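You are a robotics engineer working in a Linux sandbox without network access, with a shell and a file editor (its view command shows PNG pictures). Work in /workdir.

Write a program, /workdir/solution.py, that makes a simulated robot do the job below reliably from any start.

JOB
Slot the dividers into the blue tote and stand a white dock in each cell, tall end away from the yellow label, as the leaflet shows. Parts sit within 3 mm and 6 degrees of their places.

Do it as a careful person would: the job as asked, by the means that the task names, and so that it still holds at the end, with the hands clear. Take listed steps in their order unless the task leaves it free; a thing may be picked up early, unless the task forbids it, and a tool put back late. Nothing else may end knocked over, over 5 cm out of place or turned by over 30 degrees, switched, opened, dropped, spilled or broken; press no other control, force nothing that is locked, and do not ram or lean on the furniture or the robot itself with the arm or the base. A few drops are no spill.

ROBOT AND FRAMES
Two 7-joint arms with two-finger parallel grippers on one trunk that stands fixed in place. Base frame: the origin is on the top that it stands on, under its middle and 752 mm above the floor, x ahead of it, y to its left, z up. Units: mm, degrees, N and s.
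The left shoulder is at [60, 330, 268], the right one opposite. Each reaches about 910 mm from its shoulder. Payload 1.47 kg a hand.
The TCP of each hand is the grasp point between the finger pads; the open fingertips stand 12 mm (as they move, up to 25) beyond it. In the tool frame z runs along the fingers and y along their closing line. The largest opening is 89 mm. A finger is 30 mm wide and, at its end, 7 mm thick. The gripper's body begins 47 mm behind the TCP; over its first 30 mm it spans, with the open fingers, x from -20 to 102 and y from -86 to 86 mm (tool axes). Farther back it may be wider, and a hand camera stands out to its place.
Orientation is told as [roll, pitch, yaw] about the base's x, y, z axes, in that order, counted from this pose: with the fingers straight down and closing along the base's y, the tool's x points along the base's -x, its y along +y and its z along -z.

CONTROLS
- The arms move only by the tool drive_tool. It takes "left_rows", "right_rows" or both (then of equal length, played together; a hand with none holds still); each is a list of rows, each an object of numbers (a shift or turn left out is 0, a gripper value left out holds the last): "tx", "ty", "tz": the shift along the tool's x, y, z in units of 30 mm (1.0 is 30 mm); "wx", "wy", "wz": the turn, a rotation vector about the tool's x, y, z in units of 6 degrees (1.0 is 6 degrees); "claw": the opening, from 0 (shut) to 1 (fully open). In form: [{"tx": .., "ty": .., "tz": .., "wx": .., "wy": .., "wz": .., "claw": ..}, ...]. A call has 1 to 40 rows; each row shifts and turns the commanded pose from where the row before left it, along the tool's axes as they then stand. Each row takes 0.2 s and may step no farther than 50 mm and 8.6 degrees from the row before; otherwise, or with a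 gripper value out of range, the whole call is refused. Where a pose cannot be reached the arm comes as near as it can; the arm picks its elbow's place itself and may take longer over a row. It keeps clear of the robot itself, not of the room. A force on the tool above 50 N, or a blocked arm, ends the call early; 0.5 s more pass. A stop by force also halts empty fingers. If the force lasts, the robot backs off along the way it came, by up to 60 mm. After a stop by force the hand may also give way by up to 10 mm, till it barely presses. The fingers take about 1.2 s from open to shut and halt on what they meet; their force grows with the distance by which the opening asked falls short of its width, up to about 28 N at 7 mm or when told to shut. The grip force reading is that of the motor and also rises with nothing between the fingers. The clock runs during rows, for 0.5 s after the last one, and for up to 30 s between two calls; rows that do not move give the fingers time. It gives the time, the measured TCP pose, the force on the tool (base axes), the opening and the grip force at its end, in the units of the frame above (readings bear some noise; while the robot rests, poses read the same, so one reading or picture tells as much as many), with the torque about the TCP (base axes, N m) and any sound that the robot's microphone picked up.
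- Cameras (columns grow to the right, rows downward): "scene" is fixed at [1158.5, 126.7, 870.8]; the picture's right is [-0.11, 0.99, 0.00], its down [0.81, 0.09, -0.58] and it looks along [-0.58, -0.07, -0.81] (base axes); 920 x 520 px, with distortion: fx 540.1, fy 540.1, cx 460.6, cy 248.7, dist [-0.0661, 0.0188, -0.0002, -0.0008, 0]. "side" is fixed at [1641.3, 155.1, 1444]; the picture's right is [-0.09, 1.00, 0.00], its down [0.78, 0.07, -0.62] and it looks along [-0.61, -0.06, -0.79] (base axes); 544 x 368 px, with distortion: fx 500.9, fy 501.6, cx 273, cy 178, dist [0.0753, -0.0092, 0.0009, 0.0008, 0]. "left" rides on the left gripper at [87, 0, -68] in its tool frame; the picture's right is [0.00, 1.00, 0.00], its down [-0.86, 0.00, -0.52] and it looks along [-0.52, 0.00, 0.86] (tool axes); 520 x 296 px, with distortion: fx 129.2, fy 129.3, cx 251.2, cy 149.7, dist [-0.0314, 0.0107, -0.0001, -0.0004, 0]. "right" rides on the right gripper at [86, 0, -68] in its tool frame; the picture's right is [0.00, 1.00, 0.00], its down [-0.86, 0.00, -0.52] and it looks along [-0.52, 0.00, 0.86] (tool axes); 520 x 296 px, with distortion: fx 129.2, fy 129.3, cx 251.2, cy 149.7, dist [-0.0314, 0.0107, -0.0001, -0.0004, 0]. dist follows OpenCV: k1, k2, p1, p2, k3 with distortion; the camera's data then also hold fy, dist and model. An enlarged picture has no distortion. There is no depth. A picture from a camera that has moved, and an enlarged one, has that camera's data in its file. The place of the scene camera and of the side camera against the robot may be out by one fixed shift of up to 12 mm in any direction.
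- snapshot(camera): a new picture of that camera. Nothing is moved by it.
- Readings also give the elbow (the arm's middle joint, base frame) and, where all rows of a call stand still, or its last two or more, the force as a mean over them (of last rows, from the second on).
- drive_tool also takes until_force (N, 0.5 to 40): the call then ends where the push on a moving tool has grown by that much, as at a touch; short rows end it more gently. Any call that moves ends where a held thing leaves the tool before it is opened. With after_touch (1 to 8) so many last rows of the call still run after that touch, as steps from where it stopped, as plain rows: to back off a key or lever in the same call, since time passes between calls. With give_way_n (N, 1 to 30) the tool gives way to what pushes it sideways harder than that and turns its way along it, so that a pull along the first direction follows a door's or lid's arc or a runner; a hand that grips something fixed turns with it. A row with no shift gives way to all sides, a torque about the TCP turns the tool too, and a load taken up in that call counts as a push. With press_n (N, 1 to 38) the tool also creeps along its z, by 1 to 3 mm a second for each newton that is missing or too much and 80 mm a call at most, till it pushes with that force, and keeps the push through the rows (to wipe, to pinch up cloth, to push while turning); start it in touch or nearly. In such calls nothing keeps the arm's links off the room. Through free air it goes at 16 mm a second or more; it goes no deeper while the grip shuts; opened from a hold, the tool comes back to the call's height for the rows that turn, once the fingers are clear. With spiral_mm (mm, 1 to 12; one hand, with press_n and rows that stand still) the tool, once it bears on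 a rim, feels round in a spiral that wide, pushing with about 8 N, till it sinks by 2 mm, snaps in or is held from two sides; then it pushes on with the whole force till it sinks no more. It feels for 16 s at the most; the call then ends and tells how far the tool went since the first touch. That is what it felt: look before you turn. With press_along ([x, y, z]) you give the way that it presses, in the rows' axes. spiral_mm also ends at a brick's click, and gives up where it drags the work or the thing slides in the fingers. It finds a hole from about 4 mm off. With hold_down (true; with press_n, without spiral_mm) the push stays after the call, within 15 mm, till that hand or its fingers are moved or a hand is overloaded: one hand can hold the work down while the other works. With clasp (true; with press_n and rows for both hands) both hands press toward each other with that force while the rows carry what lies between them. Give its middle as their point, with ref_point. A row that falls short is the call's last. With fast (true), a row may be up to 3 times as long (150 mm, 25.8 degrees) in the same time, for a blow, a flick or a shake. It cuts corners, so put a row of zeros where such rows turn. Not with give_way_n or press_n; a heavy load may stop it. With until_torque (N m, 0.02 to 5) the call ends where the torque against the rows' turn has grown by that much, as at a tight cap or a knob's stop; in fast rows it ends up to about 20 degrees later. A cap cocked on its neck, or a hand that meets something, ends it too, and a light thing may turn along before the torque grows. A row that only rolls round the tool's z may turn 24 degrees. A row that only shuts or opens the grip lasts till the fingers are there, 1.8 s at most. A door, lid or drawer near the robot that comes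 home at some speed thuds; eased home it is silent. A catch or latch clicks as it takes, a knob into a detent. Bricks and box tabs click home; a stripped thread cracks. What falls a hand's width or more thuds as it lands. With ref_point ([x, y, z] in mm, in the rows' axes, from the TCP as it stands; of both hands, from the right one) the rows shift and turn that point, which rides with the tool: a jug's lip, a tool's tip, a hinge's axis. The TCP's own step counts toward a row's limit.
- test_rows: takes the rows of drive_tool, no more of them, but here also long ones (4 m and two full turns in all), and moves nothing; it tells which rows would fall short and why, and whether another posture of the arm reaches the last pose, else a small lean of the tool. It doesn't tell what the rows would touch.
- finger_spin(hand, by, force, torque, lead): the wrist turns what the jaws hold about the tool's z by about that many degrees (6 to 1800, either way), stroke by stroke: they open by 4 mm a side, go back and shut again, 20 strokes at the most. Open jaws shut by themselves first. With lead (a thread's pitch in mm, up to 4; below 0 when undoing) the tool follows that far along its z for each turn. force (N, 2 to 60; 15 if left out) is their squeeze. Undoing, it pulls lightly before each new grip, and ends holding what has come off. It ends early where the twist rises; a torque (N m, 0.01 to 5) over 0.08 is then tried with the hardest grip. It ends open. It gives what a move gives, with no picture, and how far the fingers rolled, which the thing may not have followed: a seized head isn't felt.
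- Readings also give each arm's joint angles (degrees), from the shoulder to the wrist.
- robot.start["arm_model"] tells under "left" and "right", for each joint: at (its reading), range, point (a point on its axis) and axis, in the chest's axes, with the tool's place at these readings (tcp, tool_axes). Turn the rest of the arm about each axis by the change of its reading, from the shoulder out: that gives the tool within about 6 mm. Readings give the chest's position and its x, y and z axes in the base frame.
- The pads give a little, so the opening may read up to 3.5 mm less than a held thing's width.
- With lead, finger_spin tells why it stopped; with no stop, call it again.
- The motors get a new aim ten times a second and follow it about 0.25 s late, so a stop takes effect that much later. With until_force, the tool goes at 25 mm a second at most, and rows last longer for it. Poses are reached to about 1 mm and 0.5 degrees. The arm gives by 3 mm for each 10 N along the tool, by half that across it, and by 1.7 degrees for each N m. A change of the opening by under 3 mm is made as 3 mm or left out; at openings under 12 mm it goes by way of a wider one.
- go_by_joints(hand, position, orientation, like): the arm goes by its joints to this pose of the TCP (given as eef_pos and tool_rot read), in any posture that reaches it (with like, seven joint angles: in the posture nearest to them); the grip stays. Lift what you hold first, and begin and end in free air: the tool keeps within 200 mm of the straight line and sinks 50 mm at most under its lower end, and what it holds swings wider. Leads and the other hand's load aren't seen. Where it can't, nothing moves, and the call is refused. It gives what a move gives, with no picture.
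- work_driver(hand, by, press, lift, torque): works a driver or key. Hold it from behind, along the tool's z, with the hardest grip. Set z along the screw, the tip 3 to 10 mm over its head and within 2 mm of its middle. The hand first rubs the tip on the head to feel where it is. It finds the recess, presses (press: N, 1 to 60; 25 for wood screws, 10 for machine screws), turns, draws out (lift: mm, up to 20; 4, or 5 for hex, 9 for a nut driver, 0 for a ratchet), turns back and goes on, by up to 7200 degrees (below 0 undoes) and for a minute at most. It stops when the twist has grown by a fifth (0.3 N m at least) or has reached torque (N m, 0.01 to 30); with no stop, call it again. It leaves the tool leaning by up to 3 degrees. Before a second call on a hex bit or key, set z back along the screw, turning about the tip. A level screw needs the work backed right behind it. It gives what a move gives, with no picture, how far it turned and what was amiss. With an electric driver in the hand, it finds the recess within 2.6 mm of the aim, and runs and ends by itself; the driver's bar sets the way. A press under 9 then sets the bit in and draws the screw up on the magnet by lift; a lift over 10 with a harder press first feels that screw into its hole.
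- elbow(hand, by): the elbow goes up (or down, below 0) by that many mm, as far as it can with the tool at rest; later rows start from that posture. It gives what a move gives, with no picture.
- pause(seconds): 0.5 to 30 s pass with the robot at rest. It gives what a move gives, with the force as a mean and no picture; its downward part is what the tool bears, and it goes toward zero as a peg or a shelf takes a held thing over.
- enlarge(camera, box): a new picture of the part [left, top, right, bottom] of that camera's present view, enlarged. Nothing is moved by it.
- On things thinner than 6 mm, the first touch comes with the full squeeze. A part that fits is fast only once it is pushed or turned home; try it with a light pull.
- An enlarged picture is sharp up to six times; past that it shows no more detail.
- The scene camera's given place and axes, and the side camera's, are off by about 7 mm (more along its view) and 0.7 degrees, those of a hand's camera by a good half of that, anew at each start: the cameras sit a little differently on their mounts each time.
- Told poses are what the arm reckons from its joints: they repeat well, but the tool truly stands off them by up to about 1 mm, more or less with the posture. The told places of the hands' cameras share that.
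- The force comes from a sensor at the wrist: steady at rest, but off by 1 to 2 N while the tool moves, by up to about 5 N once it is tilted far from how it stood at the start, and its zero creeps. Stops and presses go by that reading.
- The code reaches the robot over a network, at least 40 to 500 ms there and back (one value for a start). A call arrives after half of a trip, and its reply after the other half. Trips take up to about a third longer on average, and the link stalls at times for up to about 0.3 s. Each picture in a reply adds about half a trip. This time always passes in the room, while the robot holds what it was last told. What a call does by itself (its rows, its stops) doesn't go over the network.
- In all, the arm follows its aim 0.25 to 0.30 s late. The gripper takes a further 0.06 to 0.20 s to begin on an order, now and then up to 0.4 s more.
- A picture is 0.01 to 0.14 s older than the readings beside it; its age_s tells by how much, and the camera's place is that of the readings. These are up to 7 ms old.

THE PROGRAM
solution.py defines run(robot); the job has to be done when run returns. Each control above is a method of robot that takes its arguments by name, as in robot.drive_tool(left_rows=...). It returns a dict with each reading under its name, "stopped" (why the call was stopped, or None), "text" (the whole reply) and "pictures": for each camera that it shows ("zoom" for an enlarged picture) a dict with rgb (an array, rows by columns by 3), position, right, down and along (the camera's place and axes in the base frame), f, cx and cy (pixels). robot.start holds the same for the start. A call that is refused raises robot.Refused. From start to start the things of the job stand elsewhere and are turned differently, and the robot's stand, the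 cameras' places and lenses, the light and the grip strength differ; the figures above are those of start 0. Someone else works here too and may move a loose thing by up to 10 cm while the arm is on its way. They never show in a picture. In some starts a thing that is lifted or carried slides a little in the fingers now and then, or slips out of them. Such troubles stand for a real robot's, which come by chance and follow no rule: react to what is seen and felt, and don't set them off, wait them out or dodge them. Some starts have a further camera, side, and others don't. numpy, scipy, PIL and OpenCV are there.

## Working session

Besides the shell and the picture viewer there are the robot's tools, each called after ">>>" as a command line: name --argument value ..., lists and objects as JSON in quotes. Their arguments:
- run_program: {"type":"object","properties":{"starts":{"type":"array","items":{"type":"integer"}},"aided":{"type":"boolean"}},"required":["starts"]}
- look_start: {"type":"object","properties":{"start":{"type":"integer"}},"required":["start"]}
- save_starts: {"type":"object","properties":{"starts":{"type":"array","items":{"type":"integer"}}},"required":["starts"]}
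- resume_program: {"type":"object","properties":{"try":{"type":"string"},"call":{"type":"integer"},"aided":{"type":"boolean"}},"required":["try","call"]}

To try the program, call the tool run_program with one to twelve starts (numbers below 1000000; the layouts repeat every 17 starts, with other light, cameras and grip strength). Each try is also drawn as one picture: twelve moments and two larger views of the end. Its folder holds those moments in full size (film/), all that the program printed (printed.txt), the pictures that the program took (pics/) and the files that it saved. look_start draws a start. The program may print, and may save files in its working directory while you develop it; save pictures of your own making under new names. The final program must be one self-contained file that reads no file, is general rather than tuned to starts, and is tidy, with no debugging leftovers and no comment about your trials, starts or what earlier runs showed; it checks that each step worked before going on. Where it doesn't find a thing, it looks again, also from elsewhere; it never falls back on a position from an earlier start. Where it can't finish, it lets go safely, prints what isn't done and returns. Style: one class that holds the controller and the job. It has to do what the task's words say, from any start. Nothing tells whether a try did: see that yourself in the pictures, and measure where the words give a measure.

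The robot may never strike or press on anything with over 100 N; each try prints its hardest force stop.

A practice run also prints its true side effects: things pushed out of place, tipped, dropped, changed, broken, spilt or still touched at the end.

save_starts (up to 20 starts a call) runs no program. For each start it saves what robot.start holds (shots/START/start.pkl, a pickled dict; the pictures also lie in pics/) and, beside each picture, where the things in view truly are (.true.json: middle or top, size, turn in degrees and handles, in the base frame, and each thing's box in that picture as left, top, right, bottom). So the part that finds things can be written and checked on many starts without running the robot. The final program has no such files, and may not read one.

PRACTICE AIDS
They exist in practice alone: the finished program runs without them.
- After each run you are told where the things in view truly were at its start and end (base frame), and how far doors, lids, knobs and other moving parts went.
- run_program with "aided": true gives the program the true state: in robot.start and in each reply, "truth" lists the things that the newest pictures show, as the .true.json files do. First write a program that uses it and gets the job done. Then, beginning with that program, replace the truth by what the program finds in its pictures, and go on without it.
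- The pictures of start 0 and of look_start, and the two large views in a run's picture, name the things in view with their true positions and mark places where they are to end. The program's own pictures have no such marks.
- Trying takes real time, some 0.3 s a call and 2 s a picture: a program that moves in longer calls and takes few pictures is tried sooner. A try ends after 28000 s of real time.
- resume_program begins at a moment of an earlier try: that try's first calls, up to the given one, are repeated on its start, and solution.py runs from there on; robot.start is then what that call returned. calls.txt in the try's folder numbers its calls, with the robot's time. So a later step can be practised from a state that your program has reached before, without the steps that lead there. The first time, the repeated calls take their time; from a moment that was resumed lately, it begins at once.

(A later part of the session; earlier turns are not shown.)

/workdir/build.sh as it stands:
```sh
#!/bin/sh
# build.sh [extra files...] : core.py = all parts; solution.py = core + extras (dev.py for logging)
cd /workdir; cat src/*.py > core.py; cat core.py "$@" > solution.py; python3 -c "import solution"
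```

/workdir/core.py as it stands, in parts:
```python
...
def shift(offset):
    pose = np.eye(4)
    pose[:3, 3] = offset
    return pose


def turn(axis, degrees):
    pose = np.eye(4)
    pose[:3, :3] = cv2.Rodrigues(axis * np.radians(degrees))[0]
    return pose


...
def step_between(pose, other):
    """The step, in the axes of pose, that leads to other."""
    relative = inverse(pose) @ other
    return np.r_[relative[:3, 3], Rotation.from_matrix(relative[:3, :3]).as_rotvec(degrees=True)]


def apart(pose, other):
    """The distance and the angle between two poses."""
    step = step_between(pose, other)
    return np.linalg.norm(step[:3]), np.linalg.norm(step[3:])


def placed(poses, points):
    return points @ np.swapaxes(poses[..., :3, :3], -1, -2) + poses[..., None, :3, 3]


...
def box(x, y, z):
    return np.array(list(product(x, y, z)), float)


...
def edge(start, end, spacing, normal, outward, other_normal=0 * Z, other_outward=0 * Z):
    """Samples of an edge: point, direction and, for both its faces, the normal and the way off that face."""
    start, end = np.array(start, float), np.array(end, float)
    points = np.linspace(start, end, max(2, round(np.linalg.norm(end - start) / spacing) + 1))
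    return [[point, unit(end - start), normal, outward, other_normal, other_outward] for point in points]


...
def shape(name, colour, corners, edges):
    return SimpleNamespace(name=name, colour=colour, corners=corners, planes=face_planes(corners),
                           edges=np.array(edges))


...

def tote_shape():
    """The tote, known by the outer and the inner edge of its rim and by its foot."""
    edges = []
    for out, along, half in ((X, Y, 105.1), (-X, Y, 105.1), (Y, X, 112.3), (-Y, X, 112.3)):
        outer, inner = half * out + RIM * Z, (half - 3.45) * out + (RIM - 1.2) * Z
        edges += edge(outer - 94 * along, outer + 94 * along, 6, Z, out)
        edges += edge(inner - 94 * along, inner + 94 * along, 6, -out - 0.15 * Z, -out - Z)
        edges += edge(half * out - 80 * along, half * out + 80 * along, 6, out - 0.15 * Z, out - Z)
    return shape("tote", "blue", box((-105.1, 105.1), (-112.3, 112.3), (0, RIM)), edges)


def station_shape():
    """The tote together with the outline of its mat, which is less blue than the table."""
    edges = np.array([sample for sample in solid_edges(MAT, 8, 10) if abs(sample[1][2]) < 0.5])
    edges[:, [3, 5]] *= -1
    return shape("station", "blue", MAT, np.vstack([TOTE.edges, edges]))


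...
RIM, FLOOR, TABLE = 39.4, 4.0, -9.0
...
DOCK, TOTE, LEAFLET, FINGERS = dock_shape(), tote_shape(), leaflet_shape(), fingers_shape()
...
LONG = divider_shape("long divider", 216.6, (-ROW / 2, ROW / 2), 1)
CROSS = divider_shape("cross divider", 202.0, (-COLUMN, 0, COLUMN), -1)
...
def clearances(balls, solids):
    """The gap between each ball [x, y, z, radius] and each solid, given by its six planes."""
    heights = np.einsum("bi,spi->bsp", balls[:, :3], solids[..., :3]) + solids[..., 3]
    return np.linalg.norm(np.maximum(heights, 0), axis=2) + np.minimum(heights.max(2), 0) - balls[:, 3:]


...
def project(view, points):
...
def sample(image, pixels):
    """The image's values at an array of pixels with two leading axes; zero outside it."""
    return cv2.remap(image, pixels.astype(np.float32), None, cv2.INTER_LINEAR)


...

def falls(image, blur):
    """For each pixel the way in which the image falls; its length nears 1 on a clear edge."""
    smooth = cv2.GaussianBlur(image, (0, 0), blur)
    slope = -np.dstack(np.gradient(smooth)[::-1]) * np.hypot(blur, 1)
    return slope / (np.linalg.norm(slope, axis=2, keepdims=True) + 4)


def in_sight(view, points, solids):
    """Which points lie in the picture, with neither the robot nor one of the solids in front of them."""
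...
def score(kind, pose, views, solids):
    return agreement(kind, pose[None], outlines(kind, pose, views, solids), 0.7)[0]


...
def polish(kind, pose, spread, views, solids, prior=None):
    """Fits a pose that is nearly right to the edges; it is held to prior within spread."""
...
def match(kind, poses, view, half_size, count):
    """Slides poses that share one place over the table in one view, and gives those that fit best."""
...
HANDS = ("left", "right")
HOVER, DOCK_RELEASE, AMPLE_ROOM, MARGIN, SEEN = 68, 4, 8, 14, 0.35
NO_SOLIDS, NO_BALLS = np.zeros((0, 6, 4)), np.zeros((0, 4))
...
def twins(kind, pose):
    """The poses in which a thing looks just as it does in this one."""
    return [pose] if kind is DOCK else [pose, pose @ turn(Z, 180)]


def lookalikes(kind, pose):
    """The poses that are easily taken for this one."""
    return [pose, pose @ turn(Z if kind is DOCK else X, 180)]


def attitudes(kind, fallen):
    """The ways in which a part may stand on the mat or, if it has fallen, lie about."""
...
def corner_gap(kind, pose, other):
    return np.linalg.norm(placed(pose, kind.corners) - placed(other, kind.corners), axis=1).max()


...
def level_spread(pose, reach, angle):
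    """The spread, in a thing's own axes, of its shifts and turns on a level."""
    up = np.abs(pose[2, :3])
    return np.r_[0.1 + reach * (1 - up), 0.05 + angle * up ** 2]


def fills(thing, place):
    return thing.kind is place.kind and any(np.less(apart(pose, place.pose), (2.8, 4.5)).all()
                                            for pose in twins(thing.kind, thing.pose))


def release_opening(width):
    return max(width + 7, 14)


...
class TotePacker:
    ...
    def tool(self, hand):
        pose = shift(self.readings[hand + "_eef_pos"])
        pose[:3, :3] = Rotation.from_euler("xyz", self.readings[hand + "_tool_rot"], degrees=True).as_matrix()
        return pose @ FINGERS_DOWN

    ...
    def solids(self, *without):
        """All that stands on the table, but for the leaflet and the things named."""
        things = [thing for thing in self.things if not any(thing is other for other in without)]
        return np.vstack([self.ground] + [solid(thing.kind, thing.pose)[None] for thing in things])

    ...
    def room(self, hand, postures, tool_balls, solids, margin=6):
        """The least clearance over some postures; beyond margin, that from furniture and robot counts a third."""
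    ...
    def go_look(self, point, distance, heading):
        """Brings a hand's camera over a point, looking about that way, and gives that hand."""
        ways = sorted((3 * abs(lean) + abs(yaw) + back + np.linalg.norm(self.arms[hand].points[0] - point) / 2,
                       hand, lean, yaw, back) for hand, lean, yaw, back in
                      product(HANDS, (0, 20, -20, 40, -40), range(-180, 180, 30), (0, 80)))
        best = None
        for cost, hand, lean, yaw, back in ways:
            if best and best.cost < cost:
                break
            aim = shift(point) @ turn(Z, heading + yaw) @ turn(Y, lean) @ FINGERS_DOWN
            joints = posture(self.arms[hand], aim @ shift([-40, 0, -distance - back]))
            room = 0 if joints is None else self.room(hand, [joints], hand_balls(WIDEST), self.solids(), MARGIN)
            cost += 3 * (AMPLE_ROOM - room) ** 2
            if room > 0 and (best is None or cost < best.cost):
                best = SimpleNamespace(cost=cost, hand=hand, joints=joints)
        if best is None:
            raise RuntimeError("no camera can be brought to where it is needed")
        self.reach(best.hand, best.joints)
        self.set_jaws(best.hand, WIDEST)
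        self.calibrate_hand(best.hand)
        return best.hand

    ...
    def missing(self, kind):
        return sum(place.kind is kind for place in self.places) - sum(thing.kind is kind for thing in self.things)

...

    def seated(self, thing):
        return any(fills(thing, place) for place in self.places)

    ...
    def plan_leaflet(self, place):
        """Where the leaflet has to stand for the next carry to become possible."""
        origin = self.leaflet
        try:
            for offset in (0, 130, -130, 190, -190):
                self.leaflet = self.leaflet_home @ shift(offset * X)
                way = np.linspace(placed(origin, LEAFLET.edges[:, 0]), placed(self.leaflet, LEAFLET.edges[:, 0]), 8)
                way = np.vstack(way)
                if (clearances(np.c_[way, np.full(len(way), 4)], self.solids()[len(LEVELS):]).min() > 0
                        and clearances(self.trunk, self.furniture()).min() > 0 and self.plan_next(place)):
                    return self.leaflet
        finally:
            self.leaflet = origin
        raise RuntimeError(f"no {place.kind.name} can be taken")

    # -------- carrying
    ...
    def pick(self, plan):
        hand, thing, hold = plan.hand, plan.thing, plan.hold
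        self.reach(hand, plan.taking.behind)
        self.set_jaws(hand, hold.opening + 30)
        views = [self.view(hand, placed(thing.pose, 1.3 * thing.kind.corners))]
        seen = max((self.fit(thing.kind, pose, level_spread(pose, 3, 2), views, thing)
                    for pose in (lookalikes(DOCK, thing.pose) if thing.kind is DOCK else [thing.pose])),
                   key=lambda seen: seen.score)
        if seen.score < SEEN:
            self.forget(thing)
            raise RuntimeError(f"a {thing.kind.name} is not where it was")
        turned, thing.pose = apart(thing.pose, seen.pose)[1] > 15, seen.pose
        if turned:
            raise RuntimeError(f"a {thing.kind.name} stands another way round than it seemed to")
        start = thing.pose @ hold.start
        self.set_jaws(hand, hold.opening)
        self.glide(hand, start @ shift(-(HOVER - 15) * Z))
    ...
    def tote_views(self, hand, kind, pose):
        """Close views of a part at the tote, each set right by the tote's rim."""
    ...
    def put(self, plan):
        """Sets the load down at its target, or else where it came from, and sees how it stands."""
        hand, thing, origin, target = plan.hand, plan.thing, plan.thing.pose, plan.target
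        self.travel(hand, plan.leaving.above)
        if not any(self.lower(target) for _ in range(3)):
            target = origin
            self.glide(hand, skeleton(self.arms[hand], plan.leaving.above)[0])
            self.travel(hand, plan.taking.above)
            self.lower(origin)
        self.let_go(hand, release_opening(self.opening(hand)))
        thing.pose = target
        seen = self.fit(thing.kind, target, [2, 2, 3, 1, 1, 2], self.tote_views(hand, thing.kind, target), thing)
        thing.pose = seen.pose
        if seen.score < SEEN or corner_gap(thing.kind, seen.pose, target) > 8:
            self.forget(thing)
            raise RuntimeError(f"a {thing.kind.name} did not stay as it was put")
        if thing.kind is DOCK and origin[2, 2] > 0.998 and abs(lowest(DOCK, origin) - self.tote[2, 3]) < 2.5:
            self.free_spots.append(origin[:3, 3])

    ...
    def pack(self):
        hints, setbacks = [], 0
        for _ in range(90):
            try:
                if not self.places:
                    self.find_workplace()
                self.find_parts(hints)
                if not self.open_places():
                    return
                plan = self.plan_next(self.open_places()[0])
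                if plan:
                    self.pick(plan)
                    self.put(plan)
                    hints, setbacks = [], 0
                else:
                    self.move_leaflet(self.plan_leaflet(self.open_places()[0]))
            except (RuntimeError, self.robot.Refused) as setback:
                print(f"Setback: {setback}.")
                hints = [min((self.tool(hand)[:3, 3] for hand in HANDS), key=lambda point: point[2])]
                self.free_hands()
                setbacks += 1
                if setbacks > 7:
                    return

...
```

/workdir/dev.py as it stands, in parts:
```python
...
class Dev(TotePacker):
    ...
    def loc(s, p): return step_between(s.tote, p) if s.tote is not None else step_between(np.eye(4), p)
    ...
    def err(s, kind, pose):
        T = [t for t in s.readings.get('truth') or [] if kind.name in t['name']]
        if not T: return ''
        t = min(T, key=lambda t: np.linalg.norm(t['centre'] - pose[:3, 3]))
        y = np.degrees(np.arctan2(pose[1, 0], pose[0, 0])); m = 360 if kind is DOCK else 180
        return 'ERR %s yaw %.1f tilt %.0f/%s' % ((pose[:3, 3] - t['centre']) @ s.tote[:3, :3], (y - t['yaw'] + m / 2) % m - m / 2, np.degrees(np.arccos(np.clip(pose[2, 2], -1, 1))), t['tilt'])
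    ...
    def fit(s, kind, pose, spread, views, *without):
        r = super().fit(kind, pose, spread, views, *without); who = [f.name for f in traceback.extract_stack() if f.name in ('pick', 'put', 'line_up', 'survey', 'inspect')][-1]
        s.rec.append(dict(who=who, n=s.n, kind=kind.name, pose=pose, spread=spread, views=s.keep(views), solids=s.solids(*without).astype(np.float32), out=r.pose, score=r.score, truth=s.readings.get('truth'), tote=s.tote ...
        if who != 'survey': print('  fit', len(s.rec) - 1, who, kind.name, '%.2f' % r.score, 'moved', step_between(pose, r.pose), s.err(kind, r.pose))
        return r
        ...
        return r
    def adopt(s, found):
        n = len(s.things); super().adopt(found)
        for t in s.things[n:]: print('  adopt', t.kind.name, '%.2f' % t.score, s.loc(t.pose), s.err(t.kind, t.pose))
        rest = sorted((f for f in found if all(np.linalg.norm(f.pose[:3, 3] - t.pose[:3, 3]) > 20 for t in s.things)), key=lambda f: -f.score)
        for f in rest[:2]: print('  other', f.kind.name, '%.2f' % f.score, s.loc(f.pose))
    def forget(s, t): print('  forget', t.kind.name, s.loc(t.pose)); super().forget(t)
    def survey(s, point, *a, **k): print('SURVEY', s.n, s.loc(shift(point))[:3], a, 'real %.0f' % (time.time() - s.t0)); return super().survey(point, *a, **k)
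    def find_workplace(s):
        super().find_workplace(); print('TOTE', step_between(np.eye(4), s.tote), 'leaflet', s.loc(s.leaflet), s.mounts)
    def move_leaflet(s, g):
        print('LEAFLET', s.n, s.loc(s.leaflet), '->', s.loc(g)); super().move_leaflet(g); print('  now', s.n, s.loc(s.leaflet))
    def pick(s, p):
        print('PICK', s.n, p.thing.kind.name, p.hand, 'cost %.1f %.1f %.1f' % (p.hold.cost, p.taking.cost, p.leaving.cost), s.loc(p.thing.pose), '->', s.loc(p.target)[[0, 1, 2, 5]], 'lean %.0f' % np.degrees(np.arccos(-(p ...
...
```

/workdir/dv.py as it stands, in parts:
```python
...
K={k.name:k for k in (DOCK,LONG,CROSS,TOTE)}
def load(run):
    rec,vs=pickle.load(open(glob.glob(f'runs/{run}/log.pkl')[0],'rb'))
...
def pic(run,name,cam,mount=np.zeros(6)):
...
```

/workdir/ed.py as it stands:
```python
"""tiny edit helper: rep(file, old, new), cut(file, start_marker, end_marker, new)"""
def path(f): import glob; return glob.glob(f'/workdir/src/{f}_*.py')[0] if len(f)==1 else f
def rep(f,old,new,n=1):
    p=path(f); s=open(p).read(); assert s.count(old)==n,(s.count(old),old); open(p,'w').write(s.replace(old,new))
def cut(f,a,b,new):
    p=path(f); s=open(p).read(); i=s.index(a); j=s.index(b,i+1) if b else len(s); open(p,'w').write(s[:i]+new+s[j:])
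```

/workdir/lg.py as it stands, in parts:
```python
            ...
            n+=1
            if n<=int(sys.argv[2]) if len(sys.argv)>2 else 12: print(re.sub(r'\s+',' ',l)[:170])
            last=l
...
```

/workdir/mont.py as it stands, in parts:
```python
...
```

```bash
cd /workdir && cat > t14.py <<'EOF'
from dv import *
import os,copy
E=TOTE.edges; z=E[:,0,2]
OUT=SimpleNamespace(name='t',colour='blue',edges=E[(z>39)|(z<1)])
for run in ('014_start9','014_start0','009_start0'):
    rec,V=load(run); F=rec[0]['tote']; M=step_between(V[0].told,V[0].pose)
    names=sorted(n[:-4] for n in os.listdir(f'runs/{run}/pics') if n.endswith('zoom.png'))[:6]
    tv=[v for v in [pic(run,n,'left',M) for n in names] if v.focal[0]<200]
    for sel in (tv[:2],tv[2:4]):
        if len(sel)==2:
            for k in (TOTE,OUT):
                p=polish(k,F,[3,3,3,0,0,1],sel,NO_SOLIDS); print(run,np.round(step_between(F,p),2).tolist(),round(score(k,p,sel,NO_SOLIDS),2),'z',round(p[2,3],2))
    print([t['centre'][2] for t in rec[0]['truth']])
rec,V=load('014_start0'); F=rec[0]['tote']
D={}
for r in [r for r in rec if r['who'] in('line_up','put')][::2]:
    for i in r['views']:
        v=V[i]
        if v.focal[0]<200 or v.camera not in HANDS:
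            a,b=[step_between(F,polish(k,F,[1,1,1,.3,.3,.3],[v],r['solids'])) for k in (TOTE,OUT)]; D.setdefault(v.camera,[]).append(b-a)
for c,d in D.items(): print(c,np.round(np.mean(d,0),2).tolist(),np.round(np.std(d,0),2).tolist())
EOF
python3 t14.py
```

```text
014_start9 [0.06, -0.17, 0.03, -0.0, 0.0, 0.05] 0.34 z 8.09
014_start9 [0.14, -0.3, 0.25, -0.0, 0.0, 0.06] 0.72 z 8.31
014_start9 [-0.01, -0.02, -0.1, -0.0, -0.0, -0.01] 0.38 z 7.96
014_start9 [0.07, -0.19, 0.15, -0.0, -0.0, -0.01] 0.74 z 8.21
[24.0, 24.0, 24.0, 24.0, 24.0, 31.0, 31.0, 30.0, 31.0, 31.0, 31.0, 31.0, 31.0, 31.0, 31.0, 31.0]
014_start0 [-0.0, -0.0, 0.01, 0.0, -0.0, -0.0] 0.53 z 6.34
014_start0 [0.09, -0.08, 0.4, 0.0, -0.0, 0.02] 0.77 z 6.73
[24.0, 24.0, 24.0, 24.0, 24.0, 31.0, 31.0, 31.0, 31.0, 31.0, 31.0, 27.0, 31.0, 31.0, 31.0, 31.0]
009_start0 [0.28, 0.2, -0.01, 0.0, -0.0, -0.0] 0.58 z 6.66
009_start0 [0.25, 0.2, 0.14, -0.0, -0.0, 0.01] 0.78 z 6.81
[24.0, 24.0, 24.0, 24.0, 24.0, 31.0, 31.0, 31.0, 31.0, 31.0, 31.0, 27.0, 31.0, 31.0, 31.0, 31.0]
left [-0.02, 0.01, 0.14, 0.02, -0.02, -0.01] [0.07, 0.07, 0.07, 0.1, 0.04, 0.01]
scene [-0.02, 0.01, -0.07, -0.01, -0.0, 0.0] [0.02, 0.01, 0.03, 0.01, 0.01, 0.0]
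side [-0.04, -0.01, 0.0, 0.0, 0.02, 0.0] [0.04, 0.02, 0.05, 0.01, 0.01, 0.01]
```

```bash
cd /workdir && cat > t15.py <<'EOF'
from dv import *
for run in ('014_start9','014_start0'):
    rec,V=load(run); F=rec[0]['tote']; n=0
    for i,r in enumerate(rec):
        if r['kind']!='dock' and r['score']>.31:
            k=K[r['kind']]; T=[t for t in r['truth'] if 'divider' in t['name']]; d=min([np.linalg.norm(t['centre']-r['out'][:3,3]) for t in T],default=999)
            pts=placed(r['out'],box(np.linspace(-90,90,12),[0],(-6,6))); out=[]
            for j in r['views']:
                v=V[j]; s=in_sight(v,pts,r['solids'])
                if s.sum()>3:
                    c=sample(v.rgb,project(v,pts[s])[None])[0]; out.append('%s %d %.3f'%(v.camera[:2],s.sum(),np.median((c[:,0]-c[:,1])/(c.sum(1)+20))))
            n+=1
            if d>10 or n%3==0: print(run[4:],i,r['who'],r['kind'][:4],'%.2f'%r['score'],'d %.0f'%d,out)
import glob
for f in sorted(glob.glob('shots/*/start.pkl'))[:37:3]:
    st=pickle.load(open(f,'rb')); print(f,[ (c,np.round(np.percentile(p['rgb'].reshape(-1,3),99,axis=0)).astype(int).tolist()) for c,p in st['pictures'].items()])
EOF
python3 t15.py
```

```text
start9 2 survey long 0.41 d 212 ['le 24 0.003', 'le 24 0.003', 'sc 24 0.009', 'si 24 0.000']
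start9 3 survey long 0.35 d 299 ['le 24 0.008', 'le 24 0.008', 'sc 24 0.022', 'si 24 0.007']
start9 6 survey long 0.34 d 283 ['le 24 0.015', 'le 24 0.009', 'sc 23 0.024', 'si 22 0.018']
start9 14 survey long 0.32 d 307 ['le 24 0.015', 'le 24 0.008', 'sc 24 0.022', 'si 22 0.021']
start9 18 survey cros 0.41 d 209 ['le 24 0.004', 'le 24 0.003', 'sc 24 0.011', 'si 24 0.001']
start9 19 survey cros 0.32 d 278 ['le 24 0.007', 'le 24 0.007', 'sc 23 0.024', 'si 22 0.010']
start9 21 survey cros 0.32 d 295 ['le 23 0.025', 'le 24 0.008', 'sc 23 0.022', 'si 22 0.033']
start9 26 survey cros 0.31 d 266 ['le 20 0.006', 'le 22 0.007', 'sc 22 0.022', 'si 21 0.008']
start9 64 survey cros 0.36 d 209 ['le 24 0.003', 'le 13 -0.004', 'le 24 0.003', 'sc 24 0.010', 'si 24 0.001']
start9 78 survey long 0.32 d 294 ['le 24 -0.008', 'le 24 0.006', 'le 20 0.004', 'le 12 0.003', 'sc 24 0.022', 'si 24 0.011']
start9 85 survey long 0.32 d 103 ['le 9 0.004', 'le 20 0.003', 'le 8 0.004', 'sc 20 0.020', 'si 18 0.006']
start9 88 survey long 0.36 d 287 ['le 12 0.008', 'le 16 0.006', 'le 11 0.010', 'sc 18 0.023', 'si 17 0.010']
start9 116 survey cros 0.41 d 281 ['le 10 0.034', 'le 14 0.006', 'le 11 0.010', 'sc 13 0.025', 'si 12 0.023']
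start9 121 survey cros 0.32 d 301 ['le 11 0.012', 'le 19 0.003', 'le 11 0.008', 'le 6 0.002', 'sc 19 0.023', 'si 19 0.009']
start9 127 survey cros 0.44 d 27 ['le 4 0.051', 'le 24 0.094', 'le 7 0.095', 'le 21 0.089', 'sc 4 0.028', 'si 20 0.091']
start9 128 survey cros 0.39 d 38 ['le 5 0.004', 'le 23 0.090', 'le 6 0.088', 'le 21 0.090', 'sc 5 0.027', 'si 21 0.089']
start9 161 survey cros 0.49 d 26 ['ri 24 0.066', 'ri 24 0.074', 'sc 23 0.110', 'si 24 0.086']
start9 162 survey long 0.68 d 2 ['ri 24 0.077', 'ri 24 0.074', 'sc 24 0.112', 'si 24 0.087']
start9 169 survey long 0.35 d 128 ['ri 20 -0.000', 'ri 14 -0.000', 'sc 24 0.028', 'si 23 0.014']
start9 172 survey long 0.53 d 14 ['ri 24 0.079', 'ri 24 0.078', 'sc 24 0.115', 'si 24 0.091']
start9 218 line_up long 0.76 d 1 ['ri 21 0.066', 'sc 18 0.116', 'si 23 0.073']
start9 221 put long 0.76 d 1 ['ri 24 0.053', 'sc 24 0.107', 'si 24 0.060']
start9 224 put long 0.76 d 1 ['ri 24 0.050', 'sc 24 0.108', 'si 24 0.050']
start0 2 survey long 0.67 d 1 ['ri 24 0.071', 'ri 24 0.076', 'sc 24 0.100', 'si 24 0.103']
start0 8 survey long 0.54 d 21 ['ri 24 0.068', 'ri 24 0.071', 'sc 24 0.099', 'si 24 0.096']
start0 13 survey cros 0.54 d 8 ['ri 24 0.077', 'ri 24 0.082', 'sc 24 0.102', 'si 24 0.102']
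start0 15 survey cros 0.39 d 63 ['ri 22 0.069', 'ri 24 0.065', 'sc 24 0.095', 'si 24 0.094']
start0 16 survey cros 0.45 d 67 ['ri 21 0.067', 'ri 20 0.067', 'sc 23 0.094', 'si 23 0.093']
start0 21 survey cros 0.48 d 69 ['ri 24 0.069', 'ri 19 0.074', 'sc 24 0.094', 'si 24 0.093']
start0 23 survey cros 0.38 d 62 ['ri 22 0.069', 'ri 24 0.075', 'sc 24 0.097', 'si 24 0.098']
start0 48 survey cros 0.66 d 1 ['le 24 0.097', 'le 24 0.098', 'sc 23 0.097', 'si 24 0.095']
start0 51 survey cros 0.46 d 11 ['le 24 0.100', 'le 24 0.102', 'sc 24 0.103', 'si 24 0.102']
start0 80 pick long 0.60 d 1 ['le 24 0.078']
start0 83 put long 0.79 d 1 ['le 24 0.074', 'sc 24 0.083', 'si 24 0.083']
start0 86 line_up long 0.73 d 1 ['le 19 0.077', 'sc 18 0.096', 'si 18 0.095']
start0 89 line_up long 0.74 d 2 ['le 24 0.068', 'sc 18 0.097', 'si 19 0.095']
start0 92 put long 0.79 d 1 ['le 24 0.065', 'sc 24 0.088', 'si 24 0.085']
start0 95 line_up cros 0.57 d 1 ['le 24 0.071', 'sc 15 0.101', 'si 14 0.098']
start0 98 line_up cros 0.56 d 1 ['le 24 0.070', 'sc 14 0.103', 'si 14 0.100']
start0 127 survey long 0.65 d 2 ['le 16 0.048', 'le 22 0.085', 'sc 16 0.088', 'si 16 0.084']
start0 134 survey cros 0.66 d 1 ['le 11 0.085', 'le 10 0.094', 'sc 18 0.088', 'si 18 0.087']
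shots/0/start.pkl [('scene', [220, 211, 203]), ('right', [166, 170, 166]), ('left', [194, 185, 177]), ('side', [207, 199, 189])]
shots/100/start.pkl [('scene', [197, 189, 179]), ('right', [183, 172, 159]), ('left', [203, 192, 177]), ('side', [229, 234, 237])]
shots/103/start.pkl [('scene', [209, 215, 209]), ('right', [171, 173, 167]), ('left', [187, 190, 183]), ('side', [232, 238, 239])]
shots/106/start.pkl [('scene', [252, 247, 231]), ('right', [255, 255, 251]), ('left', [255, 236, 217]), ('side', [230, 232, 236])]
shots/13/start.pkl [('scene', [183, 184, 183]), ('right', [184, 188, 184]), ('left', [205, 202, 193]), ('side', [225, 227, 227])]
shots/16/start.pkl [('scene', [212, 212, 209]), ('right', [207, 203, 199]), ('left', [231, 239, 241]), ('side', [245, 237, 231])]
shots/2/start.pkl [('scene', [208, 209, 198]), ('right', [197, 192, 181]), ('left', [225, 217, 202]), ('side', [201, 184, 168])]
shots/26/start.pkl [('scene', [183, 174, 158]), ('right', [202, 193, 175]), ('left', [182, 178, 163]), ('side', [186, 184, 171])]
shots/34/start.pkl [('scene', [222, 214, 204]), ('right', [237, 234, 223]), ('left', [213, 206, 192]), ('side', [211, 208, 201])]
shots/42/start.pkl [('scene', [204, 197, 185]), ('right', [218, 203, 181]), ('left', [199, 185, 163]), ('side', [194, 188, 171])]
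shots/50/start.pkl [('scene', [244, 223, 204]), ('right', [204, 191, 176]), ('left', [192, 190, 177]), ('side', [232, 230, 229])]
shots/7/start.pkl [('scene', [224, 221, 203]), ('right', [213, 214, 202]), ('left', [219, 216, 198]), ('side', [243, 241, 226])]
shots/9/start.pkl [('scene', [234, 220, 209]), ('right', [173, 174, 162]), ('left', [188, 180, 163]), ('side', [204, 195, 183])]
```

```bash
cd /workdir && cat > e1.py <<'EOF'
from ed import *
cut('a','def tote_shape','def station_shape','''def tote_shape():
    """The tote, known by its rim and its foot."""
    edges = []
    for out, along, half in ((X, Y, 105.1), (-X, Y, 105.1), (Y, X, 112.3), (-Y, X, 112.3)):
        edges += edge(half * out + RIM * Z - 94 * along, half * out + RIM * Z + 94 * along, 6, Z, out)
        edges += edge(half * out - 80 * along, half * out + 80 * along, 6, out - 0.15 * Z, out - Z)
    return shape("tote", "blue", box((-105.1, 105.1), (-112.3, 112.3), (0, RIM)), edges)


''')
rep('e','shift([-40, 0, -distance - back])','shift([-10, 0, -distance - back])')
rep('e','HOVER, DOCK_RELEASE, AMPLE_ROOM, MARGIN, SEEN = 68, 4, 8, 14, 0.35','HOVER, DOCK_RELEASE, AMPLE_ROOM, MARGIN = 68, 4, 8, 14\nSEEN, PLAIN = 0.35, 0.43')
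cut('e','def fills','def release_opening','''def fills(thing, place):
    limits = (2.8, 4.5) if place.kind is DOCK else (2.4, 4.5)
    return thing.kind is place.kind and any(
        np.less(apart(pose, place.pose), limits).all() and corner_gap(place.kind, pose, place.pose) < 4.2
        for pose in twins(thing.kind, thing.pose))


''')
rep('b','def falls(image','''def redness(colours):
    return (colours[..., 0] - colours[..., 1]) / (colours.sum(-1) + 20)


def falls(image''')
cut('f','    def adopt','    def seated','''    def looks_brown(self, pose, views):
        """Whether the pictures show a divider's colour where one would be."""
        points, values = placed(pose, box(np.linspace(-90, 90, 12), (0,), (-6, 6))), [[0]]
        for view in views:
            cast = redness(np.percentile(self.lenses[view.camera].rgb, 99, axis=(0, 1)))
            colours = sample(view.rgb, project(view, points[None]))[0]
            values.append(redness(colours[in_sight(view, points, self.ground)]) - cast)
        return np.percentile(np.hstack(values), 65) > 0.03

    def adopt(self, found):
        """Keeps the plainest of the known and the new parts, as far as there are so many and they have room."""
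        ranks = [thing.score + 0.08 + self.seated(thing) for thing in self.things] + [thing.score for thing in found]
        found, self.things = self.things + found, []
        for thing in (found[index] for index in np.argsort(ranks)[::-1]):
            core = np.c_[placed(thing.pose, 0.6 * thing.kind.corners), np.full(8, 3)]
            taken = (clearances(core, self.solids()[len(self.ground):]) < 0).any(1).mean() > 0.3
            if self.missing(thing.kind) and not taken:
                self.things.append(thing)

    def survey(self, point, fallen):
        """The parts that show round a point from several sides; with fallen, also parts in any attitude."""
        frame = shift([*point[:2], self.tote[2, 3]]) @ turn(Z, self.heading())
        region, views = placed(frame, box((-130, 130), (-190, 190), (20,))), []
        for heading in (0, 90, 180, -90) if fallen else (0, 180):
            views.append(self.view(self.go_look(frame[:3, 3], 220, self.heading() + heading), region))
        views += [self.view(camera, region) for camera in self.fixed_cameras]
        for thing in self.things:
            if np.linalg.norm(thing.pose[:2, 3] - point[:2]) < 200:
                if self.fit(thing.kind, thing.pose, np.full(6, 1.5), views, thing).score < 0.8 * SEEN:
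                    self.forget(thing)
        found = []
        for kind, view in product(filter(self.missing, (LONG, CROSS, DOCK)), views[:2]):
            for pose in match(kind, frame @ attitudes(kind, fallen), view, 220, 8):
                if not any(other.kind is kind and other.score > 1.5 * SEEN and apart(other.pose, pose)[0] < 10
                           for other in found + self.things):
                    found += [self.fit(kind, guess, [4, 4, 3, 3, 3, 3], views)
                              for guess in (lookalikes(kind, pose) if fallen or kind is DOCK else [pose])]
        return [thing for thing in found
                if thing.score > SEEN and (thing.kind is DOCK or self.looks_brown(thing.pose, views))]

    def find_parts(self, hints):
        """Looks round until every part shows plainly, first at the hints; in the end fainter ones will do."""
        near = list(placed(self.tote, box((-250, 250), (10,), (0,))))
        far = list(placed(self.tote, box((0, -330, 330), (-110, 130), (0,))))
        faint = []
        for point, fallen in [*product(hints, (False, True)), *product(near + far, (False,)),
                              *product(far + near, (True,))]:
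            if any(map(self.missing, (LONG, CROSS, DOCK))):
                found = self.survey(point, fallen)
                self.adopt([thing for thing in found if thing.score > PLAIN])
                faint += [thing for thing in found if thing.score <= PLAIN]
        self.adopt(faint)

''')
rep('f','''        seen = self.fit(thing.kind, target, [2, 2, 3, 1, 1, 2], self.tote_views(hand, thing.kind, target), thing)
''','''        views = self.tote_views(hand, thing.kind, target)
        seen = self.recognise(thing, [2 if thing.kind is DOCK else 0.3, 2, 3, 1, 1, 2], views)
''')
rep('f','''        seen = max((self.fit(thing.kind, pose, level_spread(pose, 3, 2), views, thing)
                    for pose in (lookalikes(DOCK, thing.pose) if thing.kind is DOCK else [thing.pose])),
                   key=lambda seen: seen.score)
''','''        seen = self.recognise(thing, level_spread(thing.pose, 3, 2), views)
''')
rep('f','    def looks_brown','''    def recognise(self, thing, spread, views):
        """A known part as the views show it, a dock either way round."""
        poses = lookalikes(DOCK, thing.pose) if thing.kind is DOCK else [thing.pose]
        return max((self.fit(thing.kind, pose, spread, views, thing) for pose in poses), key=lambda seen: seen.score)

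    def looks_brown''')
rep('f','''            self.leaflet = origin
        raise RuntimeError(f"no''','''            self.leaflet = origin
        self.things = [thing for thing in self.things if self.seated(thing)]
        raise RuntimeError(f"no''')
rep('f','''                self.find_parts(hints)
''','''                if setbacks or not self.things:
                    self.find_parts(hints)
''')
rep('f','''                hints = [min((self.tool(hand)[:3, 3] for hand in HANDS), key=lambda point: point[2])]
''','''                lower_hand = min((self.tool(hand)[:3, 3] for hand in HANDS), key=lambda point: point[2])
                hints = [lower_hand] if len(self.things) == len(self.places) - 1 else []
''')
cut('dev.py','    def adopt','    def forget','''    def adopt(s, found):
        old = s.things; super().adopt(found); has = lambda t, L: any(t is o for o in L)
        for t in s.things:
            if not has(t, old): print('  adopt', t.kind.name, '%.2f' % t.score, s.loc(t.pose), s.err(t.kind, t.pose))
        for t in old:
            if not has(t, s.things): print('  replaced', t.kind.name, '%.2f' % t.score, s.loc(t.pose))
        rest = sorted((f for f in found if all(np.linalg.norm(f.pose[:3, 3] - t.pose[:3, 3]) > 20 for t in s.things)), key=lambda f: -f.score)
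        for f in rest[:2]: print('  other', f.kind.name, '%.2f' % f.score, s.loc(f.pose))
    def recognise(s, thing, spread, views):
        n = len(s.rec); r = super().recognise(thing, spread, views); i = max(range(n, len(s.rec)), key=lambda i: s.rec[i]['score'])
        print('  fit', i, s.rec[i]['who'], r.kind.name, '%.2f' % r.score, 'alt %.2f' % min(q['score'] for q in s.rec[n:]), 'moved', step_between(thing.pose, r.pose), s.err(r.kind, r.pose)); return r
''')
rep('dev.py',"if who != 'survey': print","if who == 'line_up': print")
rep('lg.py',"if n<=int(sys.argv[2]) if len(sys.argv)>2 else 12:","if n<=(int(sys.argv[2]) if len(sys.argv)>2 else 12):")
rep('lg.py',"  forget|","  forget|  replaced|")
EOF
python3 e1.py && ./build.sh dev.py && cat runs/014_start0/printed.txt | head
```

```text
(no output)
```

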